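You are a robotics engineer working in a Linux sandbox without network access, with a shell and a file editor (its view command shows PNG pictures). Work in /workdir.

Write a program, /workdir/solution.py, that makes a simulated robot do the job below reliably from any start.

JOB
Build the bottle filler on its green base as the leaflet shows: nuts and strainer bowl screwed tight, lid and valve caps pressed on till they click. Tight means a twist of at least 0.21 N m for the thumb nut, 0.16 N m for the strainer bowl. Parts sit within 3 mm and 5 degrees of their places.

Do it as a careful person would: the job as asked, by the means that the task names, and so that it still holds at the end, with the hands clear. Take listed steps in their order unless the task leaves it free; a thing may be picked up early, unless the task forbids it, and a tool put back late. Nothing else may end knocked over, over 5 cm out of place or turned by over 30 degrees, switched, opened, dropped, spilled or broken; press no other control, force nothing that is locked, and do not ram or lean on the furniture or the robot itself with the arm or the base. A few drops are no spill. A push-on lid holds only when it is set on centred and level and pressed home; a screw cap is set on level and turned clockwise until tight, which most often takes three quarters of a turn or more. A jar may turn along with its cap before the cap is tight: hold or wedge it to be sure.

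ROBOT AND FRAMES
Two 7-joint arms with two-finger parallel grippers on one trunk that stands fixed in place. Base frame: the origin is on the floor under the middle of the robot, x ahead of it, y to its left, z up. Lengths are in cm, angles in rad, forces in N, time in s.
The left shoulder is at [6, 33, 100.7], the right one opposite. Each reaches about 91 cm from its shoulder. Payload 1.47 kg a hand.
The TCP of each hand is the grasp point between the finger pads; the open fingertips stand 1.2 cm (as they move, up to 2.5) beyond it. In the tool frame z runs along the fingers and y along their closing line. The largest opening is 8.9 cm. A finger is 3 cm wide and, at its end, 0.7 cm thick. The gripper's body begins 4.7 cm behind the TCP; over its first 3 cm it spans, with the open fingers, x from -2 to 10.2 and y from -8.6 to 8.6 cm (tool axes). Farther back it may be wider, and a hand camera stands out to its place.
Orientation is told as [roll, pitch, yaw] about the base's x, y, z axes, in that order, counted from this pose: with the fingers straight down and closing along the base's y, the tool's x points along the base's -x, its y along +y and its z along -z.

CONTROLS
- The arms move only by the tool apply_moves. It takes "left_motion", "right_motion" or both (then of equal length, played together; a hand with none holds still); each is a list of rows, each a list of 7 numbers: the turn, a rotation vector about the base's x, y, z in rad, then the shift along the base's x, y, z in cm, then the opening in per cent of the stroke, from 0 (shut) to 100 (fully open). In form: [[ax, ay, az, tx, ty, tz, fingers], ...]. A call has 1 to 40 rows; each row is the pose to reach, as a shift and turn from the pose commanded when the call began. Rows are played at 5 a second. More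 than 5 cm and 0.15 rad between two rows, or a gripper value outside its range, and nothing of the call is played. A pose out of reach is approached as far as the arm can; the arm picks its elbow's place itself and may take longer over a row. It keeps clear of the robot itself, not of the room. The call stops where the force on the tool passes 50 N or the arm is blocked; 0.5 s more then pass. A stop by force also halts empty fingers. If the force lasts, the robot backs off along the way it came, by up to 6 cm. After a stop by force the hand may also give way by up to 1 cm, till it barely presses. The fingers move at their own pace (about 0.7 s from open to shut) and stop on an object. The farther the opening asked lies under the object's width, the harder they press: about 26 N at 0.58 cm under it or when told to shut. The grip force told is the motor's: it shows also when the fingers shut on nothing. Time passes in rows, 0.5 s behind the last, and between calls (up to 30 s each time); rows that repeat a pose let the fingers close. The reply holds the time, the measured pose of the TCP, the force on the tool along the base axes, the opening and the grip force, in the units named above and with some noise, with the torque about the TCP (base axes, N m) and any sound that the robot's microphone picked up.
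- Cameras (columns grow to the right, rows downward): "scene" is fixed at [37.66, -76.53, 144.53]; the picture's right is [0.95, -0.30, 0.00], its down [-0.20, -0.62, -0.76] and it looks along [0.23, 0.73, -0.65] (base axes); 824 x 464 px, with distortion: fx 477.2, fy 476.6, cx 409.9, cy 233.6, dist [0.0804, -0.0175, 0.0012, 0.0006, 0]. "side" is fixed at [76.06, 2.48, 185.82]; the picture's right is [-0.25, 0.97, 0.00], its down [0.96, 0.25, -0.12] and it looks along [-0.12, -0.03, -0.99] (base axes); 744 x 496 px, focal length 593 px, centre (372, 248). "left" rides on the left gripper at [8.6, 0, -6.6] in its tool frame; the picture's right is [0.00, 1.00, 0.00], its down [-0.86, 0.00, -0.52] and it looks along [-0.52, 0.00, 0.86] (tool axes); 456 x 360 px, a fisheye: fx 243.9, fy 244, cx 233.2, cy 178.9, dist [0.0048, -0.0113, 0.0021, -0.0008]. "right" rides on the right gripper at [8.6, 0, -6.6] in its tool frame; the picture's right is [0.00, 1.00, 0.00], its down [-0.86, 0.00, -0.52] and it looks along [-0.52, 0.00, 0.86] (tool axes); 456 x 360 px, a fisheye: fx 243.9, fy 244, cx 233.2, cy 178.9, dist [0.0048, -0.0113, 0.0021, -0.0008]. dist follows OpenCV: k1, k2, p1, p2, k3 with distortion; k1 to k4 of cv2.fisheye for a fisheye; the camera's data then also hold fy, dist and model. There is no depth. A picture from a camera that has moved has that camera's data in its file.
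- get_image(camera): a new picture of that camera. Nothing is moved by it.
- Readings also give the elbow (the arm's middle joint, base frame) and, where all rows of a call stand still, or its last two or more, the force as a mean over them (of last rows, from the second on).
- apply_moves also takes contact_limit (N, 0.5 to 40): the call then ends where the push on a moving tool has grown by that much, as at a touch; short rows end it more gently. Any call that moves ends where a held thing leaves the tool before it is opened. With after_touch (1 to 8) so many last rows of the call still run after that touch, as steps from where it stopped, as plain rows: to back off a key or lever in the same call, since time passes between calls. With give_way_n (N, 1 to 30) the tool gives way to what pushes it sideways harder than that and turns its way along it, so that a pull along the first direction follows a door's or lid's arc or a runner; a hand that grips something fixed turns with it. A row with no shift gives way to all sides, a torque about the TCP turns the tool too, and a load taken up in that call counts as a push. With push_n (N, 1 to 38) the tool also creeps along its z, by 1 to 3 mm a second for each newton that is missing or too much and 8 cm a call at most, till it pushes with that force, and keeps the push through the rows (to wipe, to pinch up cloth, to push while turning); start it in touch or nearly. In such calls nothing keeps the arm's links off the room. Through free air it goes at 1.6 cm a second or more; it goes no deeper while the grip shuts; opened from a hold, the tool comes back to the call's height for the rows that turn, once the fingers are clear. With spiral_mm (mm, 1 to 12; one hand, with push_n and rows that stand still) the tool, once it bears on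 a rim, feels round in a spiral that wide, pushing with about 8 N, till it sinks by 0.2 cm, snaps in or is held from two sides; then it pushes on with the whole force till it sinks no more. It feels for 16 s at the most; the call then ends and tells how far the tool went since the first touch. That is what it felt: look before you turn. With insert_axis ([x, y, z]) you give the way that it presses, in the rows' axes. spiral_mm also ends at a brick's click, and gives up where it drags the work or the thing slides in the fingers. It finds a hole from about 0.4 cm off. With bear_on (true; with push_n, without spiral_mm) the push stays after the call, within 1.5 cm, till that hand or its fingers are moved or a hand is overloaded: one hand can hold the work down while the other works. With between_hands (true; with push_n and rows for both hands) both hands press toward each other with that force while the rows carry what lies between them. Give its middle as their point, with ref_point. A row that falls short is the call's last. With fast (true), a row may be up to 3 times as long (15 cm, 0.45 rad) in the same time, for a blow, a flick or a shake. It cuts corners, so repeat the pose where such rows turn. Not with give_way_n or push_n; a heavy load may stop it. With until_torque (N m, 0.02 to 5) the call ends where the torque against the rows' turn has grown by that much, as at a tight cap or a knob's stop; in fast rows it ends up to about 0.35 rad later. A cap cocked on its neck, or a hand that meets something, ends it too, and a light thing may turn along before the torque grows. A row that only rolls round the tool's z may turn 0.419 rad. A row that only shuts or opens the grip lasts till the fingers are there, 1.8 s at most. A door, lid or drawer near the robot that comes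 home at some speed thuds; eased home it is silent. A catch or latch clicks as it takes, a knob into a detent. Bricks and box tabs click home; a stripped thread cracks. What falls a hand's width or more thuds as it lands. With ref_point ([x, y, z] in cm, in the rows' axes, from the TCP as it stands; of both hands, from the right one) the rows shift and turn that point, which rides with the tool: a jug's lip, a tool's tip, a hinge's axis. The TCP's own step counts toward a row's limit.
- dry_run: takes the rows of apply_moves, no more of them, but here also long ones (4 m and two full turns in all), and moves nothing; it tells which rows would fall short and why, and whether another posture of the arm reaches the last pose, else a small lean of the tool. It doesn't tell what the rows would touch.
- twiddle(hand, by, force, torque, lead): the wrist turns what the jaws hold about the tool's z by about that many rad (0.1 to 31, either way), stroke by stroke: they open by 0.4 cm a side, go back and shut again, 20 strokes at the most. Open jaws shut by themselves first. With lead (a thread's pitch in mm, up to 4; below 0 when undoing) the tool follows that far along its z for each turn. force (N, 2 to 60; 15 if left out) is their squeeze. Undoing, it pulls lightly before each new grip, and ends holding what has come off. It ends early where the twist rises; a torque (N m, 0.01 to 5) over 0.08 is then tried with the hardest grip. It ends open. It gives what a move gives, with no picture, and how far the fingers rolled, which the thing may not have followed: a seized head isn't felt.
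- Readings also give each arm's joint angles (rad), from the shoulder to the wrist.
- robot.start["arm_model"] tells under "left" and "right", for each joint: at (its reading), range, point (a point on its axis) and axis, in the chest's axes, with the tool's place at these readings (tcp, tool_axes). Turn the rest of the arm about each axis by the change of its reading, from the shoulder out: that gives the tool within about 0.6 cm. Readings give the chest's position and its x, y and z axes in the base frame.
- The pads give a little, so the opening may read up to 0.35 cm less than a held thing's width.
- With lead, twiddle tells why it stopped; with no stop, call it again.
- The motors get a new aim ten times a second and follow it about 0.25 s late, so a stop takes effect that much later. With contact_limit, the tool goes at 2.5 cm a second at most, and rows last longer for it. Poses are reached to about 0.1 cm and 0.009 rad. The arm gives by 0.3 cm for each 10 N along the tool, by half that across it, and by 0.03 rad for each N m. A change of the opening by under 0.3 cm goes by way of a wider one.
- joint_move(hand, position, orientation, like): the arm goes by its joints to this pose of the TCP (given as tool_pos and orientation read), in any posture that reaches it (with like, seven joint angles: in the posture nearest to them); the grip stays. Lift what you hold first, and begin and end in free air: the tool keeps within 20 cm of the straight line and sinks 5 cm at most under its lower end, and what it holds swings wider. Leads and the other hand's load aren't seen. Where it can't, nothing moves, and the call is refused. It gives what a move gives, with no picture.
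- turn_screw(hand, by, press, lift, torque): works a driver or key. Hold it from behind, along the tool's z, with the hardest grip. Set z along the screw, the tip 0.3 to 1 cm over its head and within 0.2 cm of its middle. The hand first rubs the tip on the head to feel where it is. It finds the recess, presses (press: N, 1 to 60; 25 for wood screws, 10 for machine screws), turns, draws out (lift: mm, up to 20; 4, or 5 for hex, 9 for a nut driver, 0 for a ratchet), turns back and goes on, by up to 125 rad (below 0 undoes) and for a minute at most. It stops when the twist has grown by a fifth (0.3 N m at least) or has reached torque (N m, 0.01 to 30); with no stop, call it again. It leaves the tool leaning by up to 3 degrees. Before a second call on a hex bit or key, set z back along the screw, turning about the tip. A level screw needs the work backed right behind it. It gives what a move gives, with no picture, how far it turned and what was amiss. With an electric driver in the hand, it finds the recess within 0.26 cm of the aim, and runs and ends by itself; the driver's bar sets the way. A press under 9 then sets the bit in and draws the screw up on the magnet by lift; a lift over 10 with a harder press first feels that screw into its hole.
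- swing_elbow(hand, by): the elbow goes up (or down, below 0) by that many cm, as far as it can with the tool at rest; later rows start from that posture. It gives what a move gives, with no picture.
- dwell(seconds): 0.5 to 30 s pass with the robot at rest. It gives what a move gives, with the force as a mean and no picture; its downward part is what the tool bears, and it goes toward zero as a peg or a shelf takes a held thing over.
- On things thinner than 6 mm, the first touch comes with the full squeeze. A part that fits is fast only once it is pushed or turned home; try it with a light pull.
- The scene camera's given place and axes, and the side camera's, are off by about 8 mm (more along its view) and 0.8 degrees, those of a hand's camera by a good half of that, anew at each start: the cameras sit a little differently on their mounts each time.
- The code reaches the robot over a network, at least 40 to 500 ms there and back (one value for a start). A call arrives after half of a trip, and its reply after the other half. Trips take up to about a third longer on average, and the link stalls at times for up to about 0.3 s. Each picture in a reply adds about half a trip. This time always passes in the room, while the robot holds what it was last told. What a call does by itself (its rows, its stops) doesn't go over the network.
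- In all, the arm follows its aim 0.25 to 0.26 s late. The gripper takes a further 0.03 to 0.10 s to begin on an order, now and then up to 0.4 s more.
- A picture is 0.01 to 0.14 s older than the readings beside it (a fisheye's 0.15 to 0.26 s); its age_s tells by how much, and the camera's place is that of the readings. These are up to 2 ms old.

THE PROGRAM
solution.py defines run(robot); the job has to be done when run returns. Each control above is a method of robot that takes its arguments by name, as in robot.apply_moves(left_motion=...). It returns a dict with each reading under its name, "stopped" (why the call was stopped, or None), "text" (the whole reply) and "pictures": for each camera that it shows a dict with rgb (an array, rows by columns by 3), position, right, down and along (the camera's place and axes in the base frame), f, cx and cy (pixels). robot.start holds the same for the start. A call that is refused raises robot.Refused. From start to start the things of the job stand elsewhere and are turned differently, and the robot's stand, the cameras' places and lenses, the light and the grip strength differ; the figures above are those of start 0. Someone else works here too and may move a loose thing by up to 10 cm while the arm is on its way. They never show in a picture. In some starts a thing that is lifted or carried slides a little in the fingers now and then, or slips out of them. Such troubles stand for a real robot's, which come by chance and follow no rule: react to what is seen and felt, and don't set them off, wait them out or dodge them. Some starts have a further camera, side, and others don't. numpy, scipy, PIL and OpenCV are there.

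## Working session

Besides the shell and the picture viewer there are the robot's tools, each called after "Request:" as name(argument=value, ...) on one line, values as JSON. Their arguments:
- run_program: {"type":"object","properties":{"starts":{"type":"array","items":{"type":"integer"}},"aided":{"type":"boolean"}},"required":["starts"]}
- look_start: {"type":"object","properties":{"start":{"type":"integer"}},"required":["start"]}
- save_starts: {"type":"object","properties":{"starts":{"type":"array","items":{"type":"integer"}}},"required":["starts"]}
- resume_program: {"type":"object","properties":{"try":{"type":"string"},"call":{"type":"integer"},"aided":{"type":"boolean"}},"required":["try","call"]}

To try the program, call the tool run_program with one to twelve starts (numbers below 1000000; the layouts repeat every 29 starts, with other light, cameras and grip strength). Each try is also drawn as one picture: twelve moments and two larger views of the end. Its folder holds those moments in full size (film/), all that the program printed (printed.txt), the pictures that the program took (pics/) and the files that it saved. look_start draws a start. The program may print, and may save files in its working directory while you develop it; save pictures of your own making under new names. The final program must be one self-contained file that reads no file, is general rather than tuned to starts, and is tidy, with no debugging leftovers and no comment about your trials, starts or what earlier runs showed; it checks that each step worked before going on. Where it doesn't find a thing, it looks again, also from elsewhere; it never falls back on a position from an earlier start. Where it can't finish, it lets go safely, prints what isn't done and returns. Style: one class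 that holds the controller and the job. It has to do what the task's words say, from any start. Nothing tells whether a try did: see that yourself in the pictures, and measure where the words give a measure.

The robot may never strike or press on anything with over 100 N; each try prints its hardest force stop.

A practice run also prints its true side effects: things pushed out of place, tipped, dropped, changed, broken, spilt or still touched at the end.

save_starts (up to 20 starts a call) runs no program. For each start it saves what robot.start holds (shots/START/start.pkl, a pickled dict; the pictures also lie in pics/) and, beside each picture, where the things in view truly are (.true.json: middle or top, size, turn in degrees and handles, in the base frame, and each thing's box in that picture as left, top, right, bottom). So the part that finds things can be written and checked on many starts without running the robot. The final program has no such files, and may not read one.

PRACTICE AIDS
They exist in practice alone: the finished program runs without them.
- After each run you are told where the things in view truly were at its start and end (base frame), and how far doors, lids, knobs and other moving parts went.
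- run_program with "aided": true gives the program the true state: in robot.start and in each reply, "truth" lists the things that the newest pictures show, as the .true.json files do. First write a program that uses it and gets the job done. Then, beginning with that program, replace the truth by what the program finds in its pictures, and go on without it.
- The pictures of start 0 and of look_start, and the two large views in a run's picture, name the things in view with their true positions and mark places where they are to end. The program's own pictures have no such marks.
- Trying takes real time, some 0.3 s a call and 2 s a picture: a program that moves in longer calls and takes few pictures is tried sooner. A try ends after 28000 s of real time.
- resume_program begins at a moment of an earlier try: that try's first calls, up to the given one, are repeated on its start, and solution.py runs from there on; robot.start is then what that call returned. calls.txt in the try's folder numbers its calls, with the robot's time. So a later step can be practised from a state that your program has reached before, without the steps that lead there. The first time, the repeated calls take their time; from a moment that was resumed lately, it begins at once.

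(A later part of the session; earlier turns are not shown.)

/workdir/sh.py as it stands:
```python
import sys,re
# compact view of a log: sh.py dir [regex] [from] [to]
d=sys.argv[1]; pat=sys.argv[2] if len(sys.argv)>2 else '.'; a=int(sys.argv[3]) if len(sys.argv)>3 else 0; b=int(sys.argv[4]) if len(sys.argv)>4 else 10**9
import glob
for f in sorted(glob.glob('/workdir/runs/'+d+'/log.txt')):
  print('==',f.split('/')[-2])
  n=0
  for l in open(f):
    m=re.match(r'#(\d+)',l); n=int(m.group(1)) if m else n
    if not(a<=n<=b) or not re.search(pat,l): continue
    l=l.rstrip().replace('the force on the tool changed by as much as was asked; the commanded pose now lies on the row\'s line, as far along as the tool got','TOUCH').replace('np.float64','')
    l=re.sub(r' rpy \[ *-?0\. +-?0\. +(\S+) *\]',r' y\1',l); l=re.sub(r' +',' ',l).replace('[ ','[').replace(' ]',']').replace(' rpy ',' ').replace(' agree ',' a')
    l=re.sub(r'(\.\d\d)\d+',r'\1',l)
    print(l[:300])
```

Request:
run_program(starts=[29,30,31,32,33,34,35,36,37,38], aided=true)

```text
start 29: the program ran to its end; ended at 1808 s after 923 calls; force stops 0; side effects: none; picture: runs/024_start29/film.png
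truly, at the start (base frame, cm): drip pan middle [57.9, 32.0, 74.9], turned -90.0 degrees; bottle nest middle [65.6, 28.0, 75.4], turned -89.0 degrees; sample bottle middle [75.2, 40.5, 78.1], turned -56.0 degrees; sample bottle middle [72.9, 30.6, 78.1], turned -89.0 degrees; sample bottle middle [74.5, 22.8, 78.1], turned -90.0 degrees; filler column middle [73.0, -22.5, 83.1], turned -90.0 degrees; filler column middle [73.0, -27.7, 83.1], turned -90.0 degrees; manifold middle [56.5, 1.2, 75.9], turned -87.0 degrees; filling spout middle [73.0, -32.7, 79.3], turned -90.0 degrees; filling spout middle [73.0, -37.5, 79.3], turned -90.0 degrees; filling spout middle [73.0, -42.3, 79.3], turned -90.0 degrees; strainer middle [56.3, -32.5, 75.9], turned -75.0 degrees; thumb nut middle [80.9, -1.6, 74.8], turned -95.0 degrees; thumb nut middle [78.2, 5.4, 74.8], turned -98.0 degrees; valve cap middle [62.7, -26.0, 75.0], turned -90.0 degrees; valve cap middle [64.4, -33.4, 75.0], turned -93.0 degrees
truly, at the end (base frame, cm): drip pan middle [69.6, -2.6, 75.9], turned -90.0 degrees; bottle nest middle [69.6, -2.6, 76.8], turned 90.0 degrees; sample bottle middle [69.6, -8.1, 79.9], turned -96.0 degrees; sample bottle middle [69.7, 2.9, 79.9], turned -117.0 degrees; sample bottle middle [69.7, -2.6, 79.9], turned -131.0 degrees; filler column middle [69.5, -12.5, 83.5], turned -90.0 degrees; filler column middle [69.5, 14.6, 83.5], turned -180.0 degrees; manifold middle [69.5, 1.0, 89.9], turned -90.0 degrees; filling spout middle [73.0, -32.7, 79.3], turned -90.0 degrees; filling spout middle [73.0, -37.5, 79.3], turned -90.0 degrees; filling spout middle [73.0, -42.3, 79.3], turned -90.0 degrees; strainer middle [56.3, -32.5, 75.9], turned -75.0 degrees; thumb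 nut middle [65.6, -49.6, 74.8], turned -115.0 degrees; thumb nut middle [69.6, 14.6, 91.4], turned -49.0 degrees; valve cap middle [62.7, -26.0, 75.0], turned -90.0 degrees; valve cap middle [64.4, -33.4, 75.0], turned -93.0 degrees
The thumb nut slipped out of the fingers.
The column slipped out of the fingers.
Not done (can't fit the thumb nut): thumb nut, thumb nut, strainer bowl, strainer, lid, spout, spout, spout, valve cap, valve cap, valve cap, last look
cpu 178.803547977 sim 1808.5 calls 923

start 30: the program ran to its end; ended at 1581 s after 687 calls; force stops 0; side effects: none; picture: runs/024_start30/film.png
truly, at the start (base frame, cm): drip pan middle [57.6, 27.5, 74.9], turned -96.0 degrees; bottle nest middle [67.8, 27.6, 75.4], turned -91.0 degrees; sample bottle middle [75.7, 40.2, 78.1], turned -110.0 degrees; sample bottle middle [75.0, 32.0, 78.1], turned -121.0 degrees; sample bottle middle [78.4, 24.5, 78.1], turned -97.0 degrees; filler column middle [73.0, -22.5, 83.1], turned -90.0 degrees; filler column middle [73.0, -27.7, 83.1], turned -90.0 degrees; manifold middle [55.8, 2.3, 75.9], turned -85.0 degrees; filling spout middle [73.0, -32.7, 79.3], turned -90.0 degrees; filling spout middle [73.0, -37.5, 79.3], turned -90.0 degrees; filling spout middle [73.0, -42.3, 79.3], turned -90.0 degrees; strainer middle [57.1, -30.2, 75.9], turned -82.0 degrees; thumb nut middle [79.9, 10.6, 74.8], turned -108.0 degrees; thumb nut middle [79.1, -0.4, 74.8], turned -112.0 degrees; valve cap middle [66.1, -24.8, 75.0], turned -103.0 degrees; valve cap middle [64.9, -32.0, 75.0], turned -84.0 degrees
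truly, at the end (base frame, cm): drip pan middle [69.4, -2.6, 75.9], turned -90.0 degrees; bottle nest middle [69.5, -2.5, 76.8], turned -90.0 degrees; sample bottle middle [69.6, -2.5, 79.9], turned -150.0 degrees; sample bottle middle [69.6, 2.9, 79.9], turned -162.0 degrees; sample bottle middle [69.5, -8.1, 79.9], turned -118.0 degrees; filler column middle [69.5, -12.5, 83.5], turned -92.0 degrees; filler column middle [69.5, 14.5, 83.5], turned 178.0 degrees; manifold middle [69.6, 1.0, 89.9], turned -90.0 degrees; filling spout middle [69.6, 3.0, 88.9], turned -90.0 degrees; filling spout middle [69.6, -2.5, 88.9], turned -101.0 degrees; filling spout middle [69.5, -8.0, 88.9], turned -51.0 degrees; strainer middle [69.5, 8.8, 94.4], turned -63.0 degrees; thumb nut middle [69.5, 14.5, 91.4], turned -108.0 degrees; thumb nut middle [69.5, -12.5, 91.4], turned -180.0 degrees; valve cap middle [69.6, 3.0, 93.0], turned -33.0 degrees; valve cap middle [69.6, -2.5, 93.0], turned -54.0 degrees
Done: the bottle filler is built.
cpu 198.43423346 sim 1580.7 calls 687

start 31: the program ran to its end; ended at 1665 s after 639 calls; force stops 0; side effects: none; picture: runs/024_start31/film.png
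truly, at the start (base frame, cm): drip pan middle [56.9, 32.2, 74.9], turned -87.0 degrees; bottle nest middle [65.4, 31.6, 75.4], turned -97.0 degrees; sample bottle middle [73.2, 42.8, 78.1], turned -93.0 degrees; sample bottle middle [77.9, 30.3, 78.1], turned -61.0 degrees; sample bottle middle [75.1, 22.9, 78.1], turned -91.0 degrees; filler column middle [73.0, -22.5, 83.1], turned -90.0 degrees; filler column middle [73.0, -27.7, 83.1], turned -90.0 degrees; manifold middle [55.4, 4.0, 75.9], turned -93.0 degrees; filling spout middle [73.0, -32.7, 79.3], turned -90.0 degrees; filling spout middle [73.0, -37.5, 79.3], turned -90.0 degrees; filling spout middle [73.0, -42.3, 79.3], turned -90.0 degrees; strainer middle [58.9, -31.4, 75.9], turned -113.0 degrees; thumb nut middle [82.4, 15.1, 74.8], turned -122.0 degrees; thumb nut middle [83.1, -1.6, 74.8], turned -77.0 degrees; valve cap middle [63.8, -20.4, 75.0], turned -82.0 degrees; valve cap middle [67.0, -28.8, 75.0], turned -83.0 degrees
truly, at the end (base frame, cm): drip pan middle [69.6, -2.5, 75.9], turned -90.0 degrees; bottle nest middle [69.6, -2.6, 76.8], turned -90.0 degrees; sample bottle middle [69.6, -8.1, 79.9], turned -124.0 degrees; sample bottle middle [69.7, 2.9, 79.9], turned -111.0 degrees; sample bottle middle [69.6, -2.6, 79.9], turned -92.0 degrees; filler column middle [69.5, -12.5, 83.5], turned -92.0 degrees; filler column middle [69.5, 14.5, 83.5], turned 178.0 degrees; manifold middle [69.6, 1.1, 89.9], turned -90.0 degrees; filling spout middle [69.6, 3.0, 88.9], turned -89.0 degrees; filling spout middle [69.5, -2.5, 88.9], turned -99.0 degrees; filling spout middle [69.5, -8.0, 88.9], turned -50.0 degrees; strainer middle [69.5, 8.9, 94.4], turned -82.0 degrees; thumb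 nut middle [69.5, 14.5, 91.4], turned -148.0 degrees; thumb nut middle [69.5, -12.5, 91.4], turned -103.0 degrees; valve cap middle [69.5, -8.0, 93.0], turned -3.0 degrees; valve cap middle [69.5, -2.5, 93.0], turned -34.0 degrees
Done: the bottle filler is built.
cpu 204.264201791 sim 1664.6 calls 639

start 32: the program ran to its end; ended at 288 s after 137 calls; force stops 0; side effects: none; picture: runs/024_start32/film.png
truly, at the start (base frame, cm): drip pan middle [56.6, 33.3, 74.9], turned -90.0 degrees; bottle nest middle [66.1, 31.0, 75.4], turned -88.0 degrees; sample bottle middle [71.2, 42.9, 78.1], turned -98.0 degrees; sample bottle middle [76.7, 31.8, 78.1], turned -59.0 degrees; sample bottle middle [73.3, 21.6, 78.1], turned -77.0 degrees; filler column middle [73.0, -22.5, 83.1], turned -90.0 degrees; filler column middle [73.0, -27.7, 83.1], turned -90.0 degrees; manifold middle [56.0, -1.2, 75.9], turned -85.0 degrees; filling spout middle [73.0, -32.7, 79.3], turned -90.0 degrees; filling spout middle [73.0, -37.5, 79.3], turned -90.0 degrees; filling spout middle [73.0, -42.3, 79.3], turned -90.0 degrees; strainer middle [59.4, -31.7, 75.9], turned -78.0 degrees; thumb nut middle [78.5, 13.5, 74.8], turned -107.0 degrees; thumb nut middle [85.0, 1.0, 74.8], turned -61.0 degrees; valve cap middle [66.1, -23.1, 75.0], turned -70.0 degrees; valve cap middle [78.7, -17.6, 75.0], turned -129.0 degrees
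truly, at the end (base frame, cm): drip pan middle [69.6, -2.5, 75.9], turned -90.0 degrees; bottle nest middle [69.7, -2.5, 76.8], turned -90.0 degrees; sample bottle middle [71.2, 42.9, 78.1], turned -98.0 degrees; sample bottle middle [56.5, 17.3, 75.5], turned -95.0 degrees; sample bottle middle [73.3, 21.6, 78.1], turned -77.0 degrees; filler column middle [73.0, -22.5, 83.1], turned -90.0 degrees; filler column middle [73.0, -27.7, 83.1], turned -90.0 degrees; manifold middle [56.0, -1.2, 75.9], turned -85.0 degrees; filling spout middle [73.0, -32.7, 79.3], turned -90.0 degrees; filling spout middle [73.0, -37.5, 79.3], turned -90.0 degrees; filling spout middle [73.0, -42.3, 79.3], turned -90.0 degrees; strainer middle [59.4, -31.7, 75.9], turned -78.0 degrees; thumb nut middle [78.5, 13.5, 74.8], turned -107.0 degrees; thumb nut middle [85.0, 1.0, 74.8], turned -61.0 degrees; valve cap middle [66.1, -23.1, 75.0], turned -70.0 degrees; valve cap middle [78.7, -17.6, 75.0], turned -129.0 degrees
The bottle slipped out of the fingers.
Not done (can't get hold of the bottle): bottle, bottle, bottle, fetching the nuts, column, column, manifold, thumb nut, thumb nut, strainer bowl, strainer, lid, spout, spout, spout, valve cap, valve cap, valve cap, last look
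cpu 60.955283494 sim 287.7 calls 137

start 33: the program ran to its end; ended at 1550 s after 636 calls; force stops 0; side effects: none; picture: runs/024_start33/film.png
truly, at the start (base frame, cm): drip pan middle [56.6, 33.3, 74.9], turned -95.0 degrees; bottle nest middle [65.6, 33.0, 75.4], turned -85.0 degrees; sample bottle middle [73.4, 37.7, 78.1], turned -123.0 degrees; sample bottle middle [78.8, 23.7, 78.1], turned -103.0 degrees; sample bottle middle [73.6, 22.9, 78.1], turned -96.0 degrees; filler column middle [73.0, -22.5, 83.1], turned -90.0 degrees; filler column middle [73.0, -27.7, 83.1], turned -90.0 degrees; manifold middle [57.7, -2.7, 75.9], turned -85.0 degrees; filling spout middle [73.0, -32.7, 79.3], turned -90.0 degrees; filling spout middle [73.0, -37.5, 79.3], turned -90.0 degrees; filling spout middle [73.0, -42.3, 79.3], turned -90.0 degrees; strainer middle [55.8, -33.0, 75.9], turned -91.0 degrees; thumb nut middle [79.7, 15.0, 74.8], turned -89.0 degrees; thumb nut middle [79.1, -9.7, 74.8], turned -122.0 degrees; valve cap middle [65.4, -25.2, 75.0], turned -100.0 degrees; valve cap middle [65.8, -32.1, 75.0], turned -73.0 degrees
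truly, at the end (base frame, cm): drip pan middle [69.5, -2.5, 75.9], turned -90.0 degrees; bottle nest middle [69.5, -2.5, 76.8], turned -90.0 degrees; sample bottle middle [69.5, -8.0, 79.9], turned -153.0 degrees; sample bottle middle [69.6, -2.4, 79.9], turned -153.0 degrees; sample bottle middle [69.5, 3.0, 79.9], turned -127.0 degrees; filler column middle [69.5, -12.5, 83.5], turned -92.0 degrees; filler column middle [69.5, 14.5, 83.5], turned 179.0 degrees; manifold middle [69.5, 1.1, 89.9], turned -90.0 degrees; filling spout middle [69.5, 3.1, 88.9], turned -91.0 degrees; filling spout middle [69.5, -2.4, 88.9], turned -100.0 degrees; filling spout middle [69.5, -7.9, 88.9], turned -51.0 degrees; strainer middle [69.5, 8.8, 94.4], turned -61.0 degrees; thumb nut middle [69.5, 14.5, 91.4], turned -119.0 degrees; thumb nut middle [69.5, -12.5, 91.4], turned -148.0 degrees; valve cap middle [69.5, 3.1, 93.0], turned -29.0 degrees; valve cap middle [69.5, -7.9, 93.0], turned -13.0 degrees
Done: the bottle filler is built.
cpu 188.696859861 sim 1550.0 calls 636

start 34: the program ran to its end; ended at 1543 s after 645 calls; force stops 0; side effects: none; picture: runs/024_start34/film.png
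truly, at the start (base frame, cm): drip pan middle [58.2, 31.4, 74.9], turned -89.0 degrees; bottle nest middle [66.4, 33.3, 75.4], turned -91.0 degrees; sample bottle middle [72.6, 36.7, 78.1], turned -93.0 degrees; sample bottle middle [72.8, 29.4, 78.1], turned -109.0 degrees; sample bottle middle [74.0, 21.2, 78.1], turned -106.0 degrees; filler column middle [73.0, -22.5, 83.1], turned -90.0 degrees; filler column middle [73.0, -27.7, 83.1], turned -90.0 degrees; manifold middle [56.0, 2.6, 75.9], turned -81.0 degrees; filling spout middle [73.0, -32.7, 79.3], turned -90.0 degrees; filling spout middle [73.0, -37.5, 79.3], turned -90.0 degrees; filling spout middle [73.0, -42.3, 79.3], turned -90.0 degrees; strainer middle [56.7, -28.6, 75.9], turned -95.0 degrees; thumb nut middle [85.2, 6.9, 74.8], turned -88.0 degrees; thumb nut middle [78.8, -3.5, 74.8], turned -59.0 degrees; valve cap middle [66.7, -23.6, 75.0], turned -119.0 degrees; valve cap middle [64.6, -31.2, 75.0], turned -73.0 degrees
truly, at the end (base frame, cm): drip pan middle [69.6, -2.5, 75.9], turned -90.0 degrees; bottle nest middle [69.6, -2.5, 76.8], turned 90.0 degrees; sample bottle middle [69.6, -8.0, 79.9], turned -114.0 degrees; sample bottle middle [69.6, -2.6, 79.9], turned -149.0 degrees; sample bottle middle [69.6, 2.9, 79.9], turned -106.0 degrees; filler column middle [69.5, -12.5, 83.5], turned -91.0 degrees; filler column middle [69.5, 14.5, 83.5], turned 179.0 degrees; manifold middle [69.6, 1.0, 89.9], turned -90.0 degrees; filling spout middle [69.6, 3.0, 88.9], turned -89.0 degrees; filling spout middle [69.5, -2.4, 88.9], turned -101.0 degrees; filling spout middle [69.5, -8.0, 88.9], turned -51.0 degrees; thumb nut middle [69.5, 14.5, 91.4], turned -119.0 degrees; thumb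 nut middle [69.5, -12.5, 91.4], turned -113.0 degrees; valve cap middle [69.5, -2.4, 93.0], turned -69.0 degrees; valve cap middle [69.6, 3.0, 93.0], turned -3.0 degrees; valve cap middle [69.5, -8.0, 93.0], turned -32.0 degrees
Done: the bottle filler is built.
cpu 196.677056441 sim 1543.2 calls 645

start 35: the program ran to its end; ended at 830 s after 435 calls; force stops 0; side effects: none; picture: runs/024_start35/film.png
truly, at the start (base frame, cm): drip pan middle [56.4, 28.6, 74.9], turned -89.0 degrees; bottle nest middle [66.1, 31.0, 75.4], turned -82.0 degrees; sample bottle middle [78.5, 38.2, 78.1], turned -90.0 degrees; sample bottle middle [80.0, 29.3, 78.1], turned -87.0 degrees; sample bottle middle [75.4, 26.9, 78.1], turned -93.0 degrees; filler column middle [73.0, -22.5, 83.1], turned -90.0 degrees; filler column middle [73.0, -27.7, 83.1], turned -90.0 degrees; manifold middle [59.2, -0.9, 75.9], turned -86.0 degrees; filling spout middle [73.0, -32.7, 79.3], turned -90.0 degrees; filling spout middle [73.0, -37.5, 79.3], turned -90.0 degrees; filling spout middle [73.0, -42.3, 79.3], turned -90.0 degrees; strainer middle [56.7, -33.1, 75.9], turned -84.0 degrees; thumb nut middle [79.7, 17.5, 74.8], turned -68.0 degrees; thumb nut middle [78.5, 2.3, 74.8], turned -84.0 degrees; valve cap middle [66.0, -23.7, 75.0], turned -103.0 degrees; valve cap middle [66.5, -32.9, 75.0], turned -96.0 degrees
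truly, at the end (base frame, cm): drip pan middle [69.5, -2.5, 75.9], turned -90.0 degrees; bottle nest middle [69.6, -2.5, 76.8], turned -90.0 degrees; sample bottle middle [69.7, -8.1, 79.9], turned -120.0 degrees; sample bottle middle [69.5, 3.0, 79.9], turned -158.0 degrees; sample bottle middle [69.5, -2.5, 79.9], turned -162.0 degrees; filler column middle [58.5, -42.2, 82.5], turned -90.0 degrees; filler column middle [69.5, 14.6, 83.5], turned -180.0 degrees; manifold middle [59.2, -0.9, 75.9], turned -86.0 degrees; filling spout middle [73.0, -32.7, 79.3], turned -90.0 degrees; filling spout middle [73.0, -37.5, 79.3], turned -90.0 degrees; filling spout middle [73.0, -42.3, 79.3], turned -90.0 degrees; strainer middle [56.7, -33.1, 75.9], turned -84.0 degrees; thumb nut middle [65.6, 25.5, 74.8], turned -68.0 degrees; thumb nut middle [56.6, -52.1, 74.8], turned -85.0 degrees; valve cap middle [66.0, -23.7, 75.0], turned -103.0 degrees; valve cap middle [66.5, -32.9, 75.0], turned -96.0 degrees
Not done (can't find the column): column, manifold, thumb nut, thumb nut, strainer bowl, strainer, lid, spout, spout, spout, valve cap, valve cap, valve cap, last look
cpu 115.15330425 sim 829.5 calls 435

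start 36: the program ran to its end; ended at 1480 s after 616 calls; force stops 0; side effects: none; picture: runs/024_start36/film.png
truly, at the start (base frame, cm): drip pan middle [55.2, 32.0, 74.9], turned -90.0 degrees; bottle nest middle [67.5, 28.2, 75.4], turned -87.0 degrees; sample bottle middle [80.1, 36.4, 78.1], turned -128.0 degrees; sample bottle middle [79.4, 24.7, 78.1], turned -76.0 degrees; sample bottle middle [73.9, 28.8, 78.1], turned -95.0 degrees; filler column middle [73.0, -22.5, 83.1], turned -90.0 degrees; filler column middle [73.0, -27.7, 83.1], turned -90.0 degrees; manifold middle [58.5, 2.8, 75.9], turned -87.0 degrees; filling spout middle [73.0, -32.7, 79.3], turned -90.0 degrees; filling spout middle [73.0, -37.5, 79.3], turned -90.0 degrees; filling spout middle [73.0, -42.3, 79.3], turned -90.0 degrees; strainer middle [56.6, -25.6, 75.9], turned -90.0 degrees; thumb nut middle [81.4, 15.2, 74.8], turned -72.0 degrees; thumb nut middle [83.5, -3.3, 74.8], turned -85.0 degrees; valve cap middle [67.9, -19.5, 75.0], turned -90.0 degrees; valve cap middle [65.4, -27.5, 75.0], turned -114.0 degrees
truly, at the end (base frame, cm): drip pan middle [69.5, -2.5, 75.9], turned -90.0 degrees; bottle nest middle [69.6, -2.5, 76.8], turned 90.0 degrees; sample bottle middle [69.6, -8.1, 79.9], turned -158.0 degrees; sample bottle middle [69.5, 3.0, 79.9], turned -126.0 degrees; sample bottle middle [69.6, -2.6, 79.9], turned -136.0 degrees; filler column middle [69.5, -12.5, 83.5], turned -92.0 degrees; filler column middle [69.5, 14.5, 83.5], turned 178.0 degrees; manifold middle [69.6, 1.0, 89.9], turned -90.0 degrees; filling spout middle [69.6, 3.1, 88.9], turned -89.0 degrees; filling spout middle [69.6, -2.5, 88.9], turned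 -106.0 degrees; filling spout middle [69.6, -8.0, 88.9], turned -34.0 degrees; strainer middle [69.6, 8.8, 94.4], turned -56.0 degrees; thumb nut middle [69.5, 14.5, 91.4], turned -102.0 degrees; thumb nut middle [69.5, -12.5, 91.4], turned -124.0 degrees; valve cap middle [65.3, -34.9, 75.5], turned -119.0 degrees; valve cap middle [69.6, 3.1, 93.0], turned -46.0 degrees
The valve cap slipped out of the fingers.
Not done (can't get hold of the valve cap): valve cap, last look
cpu 194.386096508 sim 1480.0 calls 616

start 37: the program ran to its end; ended at 1543 s after 663 calls; force stops 0; side effects: none; picture: runs/024_start37/film.png
truly, at the start (base frame, cm): drip pan middle [56.1, 31.4, 74.9], turned -97.0 degrees; bottle nest middle [65.5, 31.5, 75.4], turned -89.0 degrees; sample bottle middle [77.3, 38.4, 78.1], turned -103.0 degrees; sample bottle middle [71.8, 34.2, 78.1], turned -67.0 degrees; sample bottle middle [72.8, 25.2, 78.1], turned -113.0 degrees; filler column middle [73.0, -22.5, 83.1], turned -90.0 degrees; filler column middle [73.0, -27.7, 83.1], turned -90.0 degrees; manifold middle [58.6, 2.3, 75.9], turned -90.0 degrees; filling spout middle [73.0, -32.7, 79.3], turned -90.0 degrees; filling spout middle [73.0, -37.5, 79.3], turned -90.0 degrees; filling spout middle [73.0, -42.3, 79.3], turned -90.0 degrees; strainer middle [57.3, -32.9, 75.9], turned -68.0 degrees; thumb nut middle [82.8, 9.2, 74.8], turned -115.0 degrees; thumb nut middle [78.0, 1.0, 74.8], turned -72.0 degrees; valve cap middle [64.0, -19.8, 75.0], turned -106.0 degrees; valve cap middle [65.4, -28.7, 75.0], turned -116.0 degrees
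truly, at the end (base frame, cm): drip pan middle [69.5, -2.5, 75.9], turned -90.0 degrees; bottle nest middle [69.6, -2.5, 76.8], turned 90.0 degrees; sample bottle middle [69.6, -2.5, 79.9], turned -144.0 degrees; sample bottle middle [69.5, -7.9, 79.9], turned -98.0 degrees; sample bottle middle [69.6, 2.9, 79.9], turned -144.0 degrees; filler column middle [69.5, -12.5, 83.5], turned -92.0 degrees; filler column middle [69.5, 14.5, 83.5], turned 179.0 degrees; manifold middle [69.6, 1.0, 89.9], turned -90.0 degrees; filling spout middle [69.5, 3.0, 88.9], turned -89.0 degrees; filling spout middle [69.5, -2.5, 88.9], turned -99.0 degrees; filling spout middle [69.5, -8.0, 88.9], turned -39.0 degrees; strainer middle [69.7, 8.9, 94.4], turned -39.0 degrees; thumb nut middle [69.5, 14.5, 91.4], turned -144.0 degrees; thumb nut middle [69.5, -12.5, 91.4], turned -43.0 degrees; valve cap middle [69.5, -8.0, 93.0], turned -115.0 degrees; valve cap middle [69.5, 3.0, 93.0], turned -46.0 degrees
Done: the bottle filler is built.
cpu 210.421938145 sim 1543.1 calls 663

start 38: the program ran to its end; ended at 1538 s after 614 calls; force stops 0; side effects: none; picture: runs/024_start38/film.png
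truly, at the start (base frame, cm): drip pan middle [58.0, 26.5, 74.9], turned -96.0 degrees; bottle nest middle [67.6, 36.0, 75.4], turned -92.0 degrees; sample bottle middle [82.6, 27.3, 78.1], turned -79.0 degrees; sample bottle middle [68.4, 23.3, 78.1], turned -99.0 degrees; sample bottle middle [75.5, 25.3, 78.1], turned -99.0 degrees; filler column middle [73.0, -22.5, 83.1], turned -90.0 degrees; filler column middle [73.0, -27.7, 83.1], turned -90.0 degrees; manifold middle [54.0, 0.8, 75.9], turned -88.0 degrees; filling spout middle [73.0, -32.7, 79.3], turned -90.0 degrees; filling spout middle [73.0, -37.5, 79.3], turned -90.0 degrees; filling spout middle [73.0, -42.3, 79.3], turned -90.0 degrees; strainer middle [55.8, -31.8, 75.9], turned -78.0 degrees; thumb nut middle [78.8, 16.2, 74.8], turned -124.0 degrees; thumb nut middle [85.3, 0.2, 74.8], turned -103.0 degrees; valve cap middle [62.3, -20.1, 75.0], turned -88.0 degrees; valve cap middle [64.9, -26.7, 75.0], turned -68.0 degrees
truly, at the end (base frame, cm): drip pan middle [69.5, -2.5, 75.9], turned -90.0 degrees; bottle nest middle [69.6, -2.5, 76.8], turned -90.0 degrees; sample bottle middle [69.6, 3.0, 79.9], turned -138.0 degrees; sample bottle middle [69.6, -7.9, 79.9], turned -119.0 degrees; sample bottle middle [69.5, -2.5, 79.9], turned -140.0 degrees; filler column middle [69.5, -12.5, 83.5], turned -92.0 degrees; filler column middle [69.5, 14.5, 83.5], turned 178.0 degrees; manifold middle [69.5, 1.1, 89.9], turned -90.0 degrees; filling spout middle [69.5, 3.1, 88.9], turned -90.0 degrees; filling spout middle [69.6, -2.5, 88.9], turned -100.0 degrees; filling spout middle [69.5, -8.0, 88.9], turned -80.0 degrees; strainer middle [69.5, 8.8, 94.4], turned -59.0 degrees; thumb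 nut middle [69.5, 14.5, 91.4], turned -152.0 degrees; thumb nut middle [69.5, -12.5, 91.4], turned -105.0 degrees; valve cap middle [69.5, 3.1, 93.0], turned -147.0 degrees; valve cap middle [67.0, -20.3, 75.5], turned -36.0 degrees
The valve cap slipped out of the fingers.
Not done (can't get hold of the valve cap): valve cap, valve cap, last look
cpu 189.106181595 sim 1538.3 calls 614
```

```bash
cd /workdir; for s in 32 36 38; do grep -B5 -A8 -m1 "^The .* slipped" runs/024_start$s/log.txt | sed -e 's/  */ /g' -e 's/\[ /[/g' | cut -c1-230; echo; done
```

```text
#111 231s confirm bottle [76.76 31.85 74.02] rpy [0. 0. 0.] {T[-0.06 -0.05 -0.02] y31 t0} [[76.73 31.84 74.02] rpy [0. 0. 0.] agree 0.81 n 150] 0.91
#111 231s pick left bottle [76.73 31.84 74.02] rpy [0. 0. 0.] {T[-0.03 -0.04 -0.02] y31 t0}
#116 240s gripped 2.94 27.40 bottle [76.73 31.84 74.02] rpy [0. 0. 0.] {T[0.07 0.06 -0.02] y32 t0} [[76.7 31.92 73.99] rpy [0.2 0.3 -0.2] agree 0.87 n 105]
#118 242s held bottle [76.75 31.8 75.51] rpy [0.1 -0.1 -0.2] {T[0.06 0. -0.01] y32 t0} 2.94 [0. -0.12 -0. 0. 0. -0.02] 0.94
#120 > stopped in row 17 (left hand): the held thing left the tool; the commanded pose is now the measured one
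The bottle slipped out of the fingers.
#120 249s slipped bottle [68.28 3.65 81.41] rpy [-0. 0.2 -14.2]
#134 275s confirm bottle [76.73 31.84 74.02] rpy [0. 0. 0.] {T[-3.43 -10.24 -0.02] y13 t0} [[77.34 31.39 74.02] rpy [0. 0. 0.] agree 0.16 n 281] 0.00
#134 275s confirm bottle [69.57 -8. 75.82] rpy [0. 0. -0.1] [[69.56 -7.62 75.82] rpy [0. 0. -0.1] agree 0.44 n 338] 0.00
#134 275s found bottle [60.51 16.9 75.52] rpy [-174.9 90. 0. ] {T[0.08 0.04 -0.02] y-5 t90}
#134 275s Trace ^^^^^^^^^^^^^^^^^^^^^^^^^^^^^^^^^^^^^^^^^^^^^^^^^^^^^^^^^^^^^^^^^^^^^^^^^^^^^^^
 depth, **options))
 ^^^^^^^^^^^^^^^^^^
 File "solution.py", line 1301, in install

#589 1432s confirm valve cap [67.95 -19.53 73.96] rpy [0. 0. 0.] {T[-0.05 0.03 0.04] y0 t0} [[67.95 -19.5 73.96] rpy [0. 0. 0.] agree 0.83 n 72] 0.97
#589 1432s pick right valve cap [67.95 -19.5 73.96] rpy [0. 0. 0.] {T[-0.05 -0. 0.04] y0 t0}
#594 1437s gripped 2.96 20.90 valve cap [67.95 -19.5 73.96] rpy [0. 0. 0.] {T[-0.05 -0.1 0.04] y1 t0} [[67.98 -19.66 73.77] rpy [-1. -0.9 -0. ] agree 0.79 n 53]
#596 1439s held valve cap [67.91 -19.54 75.46] rpy [0. -0. -0.] {T[-0.01 -0.06 0.04] y1 t0} 2.96 [-0. 0.06 0. 0. -0. -0. ] 0.91
#598 > heard: thud | stopped in row 10 (right hand): the held thing left the tool; the commanded pose is now the measured one
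The valve cap slipped out of the fingers.
#598 1446s slipped valve cap [66.54 -24.45 96.39] rpy [0.2 0.1 -9.3]
#613 1469s confirm valve cap [67.95 -19.5 73.96] rpy [0. 0. 0.] [[67.56 -19.24 73.96] rpy [0. 0. 0.] agree 0.09 n 230] 0.00
#613 1469s confirm valve cap [69.55 -8.02 91.91] rpy [0. 0. -0.1] {T[0.05 11.12 0.09] y44 t0} [[69.26 -8.37 91.91] rpy [0. 0. -0.1] agree 0.49 n 72] 0.00
#613 1469s found valve cap [64.5 -34.43 75.44] rpy [31.6 90. 0. ] {T[-0.05 0.06 0.06] y-29 t90}
#613 1469s Trace ^^^^^^^^^^^^^^^^^^^^^^^^^^^^^^^^^^^^^^^^^^^^^^^^^^^^^^^^^^^^^^^^^^^^^^^^^^^^
 depth, **options))
 ^^^^^^^^^^^^^^^^^^
 File "solution.py", line 1301, in install

#591 1494s confirm valve cap [65. -26.68 74. ] rpy [0. 0. 0.] {T[-0.1 -0.02 0. ] y22 t0} [[64.99 -26.74 74. ] rpy [0. 0. 0.] agree 0.77 n 78] 0.84
#591 1494s pick right valve cap [64.99 -26.74 74. ] rpy [0. 0. 0.] {T[-0.09 0.04 0. ] y22 t0}
#596 1501s gripped 2.95 27.30 valve cap [64.99 -26.74 74. ] rpy [0. 0. 0.] {T[-0.09 0.04 0. ] y22 t0} [[64.88 -26.76 73.84] rpy [0.2 -0.3 -0.1] agree 0.93 n 56]
#598 1503s held valve cap [64.92 -26.65 75.57] rpy [-0. 0. -0.1] {T[-0.02 -0.05 0.03] y22 t0} 2.95 [0. 0.7 -0. 0.08 0. -0.05] 0.76
#600 > heard: thud | stopped in row 10 (right hand): the held thing left the tool; the commanded pose is now the measured one
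The valve cap slipped out of the fingers.
#600 1508s slipped valve cap [64.81 -19.28 96.47] rpy [0.1 0.2 0.6]
#611 1526s confirm valve cap [64.99 -26.74 74. ] rpy [0. 0. 0.] {T[2.01 6.44 0.5 ] y54 t90} [[65.73 -27.49 74. ] rpy [0. 0. 0.] agree 0.24 n 231] 0.00
#611 1526s confirm valve cap [69.6 -2.51 91.95] rpy [0. 0. 0.3] {T[-0.1 5.61 0.05] y-57 t0} [[69.19 -2.75 91.95] rpy [0. 0. 0.3] agree 0.68 n 31] 0.00
#611 1526s found valve cap [66.43 -21.05 75.48] rpy [-54.2 90. 0. ] {T[-0.01 -0.06 0.02] y54 t90}
#611 1526s Trace ^^^^^^^^^^^^^^^^^^^^^^^^^^^^^^^^^^^^^^^^^^^^^^^^^^^^^^^^^^^^^^^^^^^^^^^^^^^^
 depth, **options))
 ^^^^^^^^^^^^^^^^^^
 File "solution.py", line 1301, in install
```

```bash
cd /workdir; python3 sh.py '024_start29' 'twiddle|rolled|slipped|down thumb|felt thumb|placed thumb|gripped .* thumb' 330 480 | cut -c1-250 | head -40; python3 sh.py '024_start35' '.' 262 330 | cut -c1-200 | head -50
```

```text
== 024_start29
#369 630s gripped 2.98 21.20 thumb nut [65.71 25.19 74.01] y0. {T[-0.41 0.01 0.04] y256 t180} [[65.37 25.13 73.62] [0.2 1.7 -0.] a0.79 n 68]
#379 645s down thumb nut [69.55 14.48 91.98] [0.1 -0.4 0.4] {T[-0.55 0.12 0.87] y257 t180} [0.12 -0.4 0.15 0.05 -0.03 1.42] [0.2, 0.9, 0.9]
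#381 663s felt thumb nut [69.12 14.57 91.98] [0.1 -0.5 0.3] {T[0.09 -0.07 -0.03] y257 t179} [0.12 -0.51 0.09 -0.39 0.06 1.42] [-0.1, -1.2, 7.3]
#386 667s down thumb nut [69.36 14.71 91.97] [-0.2 0.4 0.4] {T[-0.86 0.08 0.08] y257 t180} [-0.23 0.4 0.15 -0.15 0.2 1.41] [-0.9, -0.4, 0.5]
#388 684s felt thumb nut [69.01 14.89 91.99] [-0.3 0. 0.3] {T[-0.01 -0.19 0.06] y257 t180} [-0.28 -0. 0.09 -0.5 0.38 1.43] [0.2, -2.0, 8.4]
#393 688s down thumb nut [69.42 14.73 91.98] [-0.1 0.2 0.3] {T[-1.02 0.37 0.17] y257 t180} [-0.11 0.17 0.09 -0.09 0.22 1.42] [1.0, -0.6, 0.7]
#395 706s felt thumb nut [68.96 14.83 91.97] [0.1 -0.3 0.1] {T[0.05 -0.13 -0.02] y257 t180} [0.11 -0.28 -0.13 -0.55 0.32 1.41] [0.5, -0.9, 7.3]
#400 710s down thumb nut [69.42 14.69 91.96] [0.1 0.2 0.2] {T[-1.02 0.21 -0.01] y256 t180} [0.11 0.17 -0.02 -0.09 0.18 1.4] [-0.1, -0.5, 0.4]
#402 727s felt thumb nut [69.03 14.78 91.98] [-0.1 0.1 0.2] {T[-0.03 -0.08 -0.03] y256 t179} [-0.11 0.11 -0.02 -0.48 0.27 1.42] [0.5, -1.9, 7.3]
#413 740s down thumb nut [65.49 25.6 73.96] [0.1 0.2 -0.3] {T[-0.49 0. 0.19] y256 t180} [0.11 0.23 -0.32 -0.01 0.1 -0.05] [-0.2, -0.1, 0.6]
#418 744s placed thumb nut [65.49 25.55 74.01] y0. {T[-0.39 0.05 -0.06] y256 t180} [[65.48 25.56 74.01] y0. a0.52 n 93] [[65.3 25.57 73.69] [-0.1 -0.2 0.] a0.78 n 94] [65.5 25.5 74.01] y0.
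#427 755s gripped 3.06 18.70 thumb nut [65.48 25.6 74.01] y0. {T[-0.38 -0.1 0.04] y256 t180} [[65.18 25.49 73.61] [-0.3 1.7 -0.] a0.77 n 74]
#437 770s down thumb nut [69.58 14.52 91.98] [-0.1 -0.2 -29.8] {T[-0.48 0.18 0.57] y226 t180} [-0.18 -0.18 -0.03 0.07 0.01 1.42] [0.6, -0.3, 1.4]
#439 776s felt thumb nut [69.61 14.56 91.32] [-0.1 -0.7 -29.8] {T[-0.4 0.14 0.63] y227 t179} [-0.37 -0.53 -0.03 0.1 0.05 0.76] [0.6, -0.6, 0.5]
#444 > fingers rolled: 13.99 | strokes: 6
#444 828s twiddle [69.59 14.61 94.43] ytr [77.3 -0.2 0.1] 2.70
#446 > fingers rolled: 13.99 | strokes: 6
#446 889s twiddle [69.53 14.7 93.89] ytr [174.4 -0.2 -0.1] 4.66
#448 > fingers rolled: 13.99 | strokes: 6
#448 942s twiddle [69.5 14.55 93.71] ytr [92.5 -0.2 -0.9] 4.51
#450 > fingers rolled: 13.99 | strokes: 6
#450 995s twiddle [69.59 14.75 93.35] ytr [9.7 0.5 -0.4] 4.51
#452 > fingers rolled: 13.99 | strokes: 6
#452 1055s twiddle [69.59 14.54 93.3] ytr [106.8 -0.4 -0.4] 4.63
#453 > fingers rolled: -3.84 | strokes: 2 | stopped: it has come off its thread and is still held
#453 1065s twiddle [69.55 14.54 93.76] ytr [326.9 -0.1 0.7] 2.99
#459 1074s placed thumb nut [69.61 14.52 91.24] y0.2 {T[-0.01 0.08 -0.69] y41 t180} [[69.66 14.51 91.24] y0.2 a0.40 n 92] [[69.85 14.5 90.45] [0.1 -0.8 0.2] a0.76 n 92] [69.51 14.51 91.24] y0.2
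== 024_start35
#266 488s gripped 2.46 27.20 column [72.94 -22.54 74.53] y0.3 {T[0.06 0.14 0.07] y0 t1} [[73.66 -22.39 74.51] [-0.1 -3.2 0.2] a0.88 n 69]
#268 490s held column [72.94 -22.5 79.36] [-0.1 -0. 0.2] {T[0.06 -0.02 0.04] y0 t1} 2.46 [-0. -0.27 0. -0.06 0. -0.01] 0.85
#271 494s held column [71.33 -17.23 80.56] [0.1 -0.2 0.2] {T[0.1 -0.05 0.04] y0 t0} 2.46 [-0. -1.1 -0. -0.27 0.01 -0.02] 0.87
#274 499s held column [69.6 -12.47 79.19] [-0. -0.2 0.1] {T[0.13 -0.03 0.11] y0 t1} 2.46 [-0. 0.17 0. 0.09 0. -0.05] 0.94
#276 > stopped in row 6 (right hand): TOUCH
#276 502s down column [69.64 -12.35 78.09] [-0. -0.3 0.1] {T[0.11 -0.15 1.21] y0 t1} [0. -0.33 0.09 0.15 0.12 3.16] [0.2, -0.4, 0.3]
#277 502s held column [69.64 -12.35 78.09] [-0. -0.3 0.1] {T[0.11 -0.05 0.11] y0 t1} 2.46 [-0. -1.01 0. -0.29 0.01 0.01] 0.90
#278 > the right tool went since the first touch: [-0.05, -0.49, -0.14]
#278 520s felt column [69.39 -12.78 77.89] [0.3 0.2 0.] {T[0.27 0.42 0.31] y0 t1} [0.28 0.23 0.01 -0.1 -0.31 2.95] [0.9, 1.2, 6.6]
#279 520s held column [69.39 -12.78 77.89] [0.3 0.2 0.] {T[0.37 0.02 0.21] y0 t3} 2.46 [0. -0.82 -0. -0.29 0.03 -0.04] 0.87
#281 522s held column [68.72 -12.97 78.29] [0. 1.9 0.] {T[0.51 0.07 0.31] y0 t2} 2.46 [-0. 1.91 0. 0.33 0. 0.06] 0.94
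#283 > stopped in row 4 (right hand): TOUCH
#283 525s down column [69.17 -12.59 77.9] [-0.2 0.5 -0.1] {T[0.26 -0.34 0.7] y0 t2} [-0.23 0.51 -0.05 -0.32 -0.13 2.97] [-0.4, -0.5, -0.8]
#284 525s held column [69.17 -12.59 77.9] [-0.2 0.5 -0.1] {T[0.46 0.06 0.3] y0 t2} 2.46 [0. 0.56 -0. 0.19 0. -0.03] 0.90
#285 > the right tool went since the first touch: [-0.25, -0.45, -0.15]
#285 543s felt column [69.15 -12.87 77.78] [0.5 -0.6 0.1] {T[0.64 0.45 0.43] y0 t2} [0.51 -0.58 0.15 -0.34 -0.41 2.84] [1.8, 3.6, 7.7]
#286 543s held column [69.15 -12.87 77.78] [0.5 -0.6 0.1] {T[0.54 0.05 0.33] y0 t6} 2.46 [0. 0.77 0. -0.15 0.02 0.1] 0.74
#288 545s held column [68.76 -13.5 78.13] [-0.5 0.7 -0.] {T[0.54 0.12 0.37] y0 t4} 2.46 [-0. 0.48 -0. -0.37 0.02 0.2] 0.76
#290 > stopped in row 5 (right hand): TOUCH
#290 548s down column [68.91 -12.93 77.61] [-0.5 1.6 -0.] {T[0.25 -0.45 0.9] y0 t4} [-0.51 1.56 -0.01 -0.58 -0.46 2.68] [-0.7, 0.6, 0.1]
#291 548s held column [68.91 -12.93 77.61] [-0.5 1.6 -0.] {T[1.05 0.05 0.6] y0 t3} 2.46 [0. -0.07 -0. 0.01 0.01 -0.02] 0.73
#292 > the right tool went since the first touch: [-0.27, -0.32, -0.11]
#292 566s felt column [69.01 -13.07 77.48] [0.5 0.1 0.3] {T[1.17 0.34 0.72] y0 t3} [0.51 0.14 0.25 -0.48 -0.6 2.55] [0.9, 4.9, 8.8]
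#293 566s held column [69.01 -13.07 77.48] [0.5 0.1 0.3] {T[1.07 0.14 0.72] y0 t5} 2.56 [0. -0.15 -0. -0.06 -0. -0.11] 0.73
#295 568s held column [68.56 -13.78 78.12] [-0.8 1.2 0.] {T[1.07 0.16 0.68] y0 t4} 2.46 [0. 1.03 0. 0.25 0.02 -0.13] 0.73
#297 > stopped in row 4 (right hand): TOUCH
#297 571s down column [69.11 -13.01 77.67] [-1.2 1.1 0.] {T[0.52 -0.67 1.13] y0 t4} [-1.2 1.1 0.02 -0.38 -0.55 2.74] [-0.2, 0.1, 0.8]
#298 571s held column [69.11 -13.01 77.67] [-1.2 1.1 0.] {T[1.02 0.13 0.53] y0 t3} 2.46 [-0. 0.07 -0. 0. 0. 0.02] 0.76
#299 > the right tool went since the first touch: [-0.44, -0.27, -0.13]
#299 589s felt column [68.9 -13.04 77.51] [-0.1 0. 0.1] {T[1.4 0.32 0.69] y0 t3} [-0.11 0.02 0.08 -0.6 -0.58 2.58] [1.7, 4.4, 8.3]
#300 589s held column [68.9 -13.04 77.51] [-0.1 0. 0.1] {T[1. 0.12 0.69] y0 t6} 2.53 [0. -0.12 0. -0.09 0.01 -0.05] 0.65
#302 591s held column [68.59 -13.68 78.02] [-1.2 1. -0.2] {T[1.06 0.1 0.68] y0 t5} 2.47 [0. 0.43 -0. 0.08 0.01 -0.09] 0.77
#305 598s held column [55.87 -42.55 75.98] [-1.1 0.9 -0.2] {T[1.1 0.09 0.62] y0 t5} 2.47 [0. 0.02 0. -0.01 -0. -0.09] 0.73
#308 601s held column [55.93 -42.73 73.85] [-1.2 0.9 -0.2] {T[1.04 0.15 0.65] y0 t5} 2.47 [-0. -0.92 -0. -0.17 0. -0.12] 0.66
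#310 > stopped in row 5 (right hand): TOUCH
#310 604s down column [56.5 -42.32 73.53] [-0.5 0.4 -0.1] {T[0.53 -0.15 0.97] y0 t5} [-0.51 0.43 -0.13 0. -0.32 -0.4] [-0.5, 0.9, 1.5]
#311 604s held column [56.5 -42.32 73.53] [-0.5 0.4 -0.1] {T[1.03 0.05 0.57] y0 t6} 2.47 [0. 0.9 -0. 0.23 -0.01 -0.02] 0.79
#315 610s placed column [56.61 -42.16 73.93] y0. {T[1.89 -0.04 0.07] y0 t0} [[56.52 -42.1 73.93] y-0.1 a0.40 n 119] [[56.39 -42.87 74.05] [-3. -0.8 0.4] a0.51 n 137] [56.5 -42. 73.93] y0.
#330 636s confirm valve cap [64.02 -37.87 73.93] y0. {T[2.48 4.97 0.07] y-6 t0} [[64.79 -36.94 73.93] y0. a0.69 n 83] 0.06
#330 636s confirm column [56.61 -42.16 73.93] y0. {T[1.89 -0.04 0.07] y0 t0} [[56.1 -42.15 73.93] y0.4 a0.36 n 395] 1.00
```

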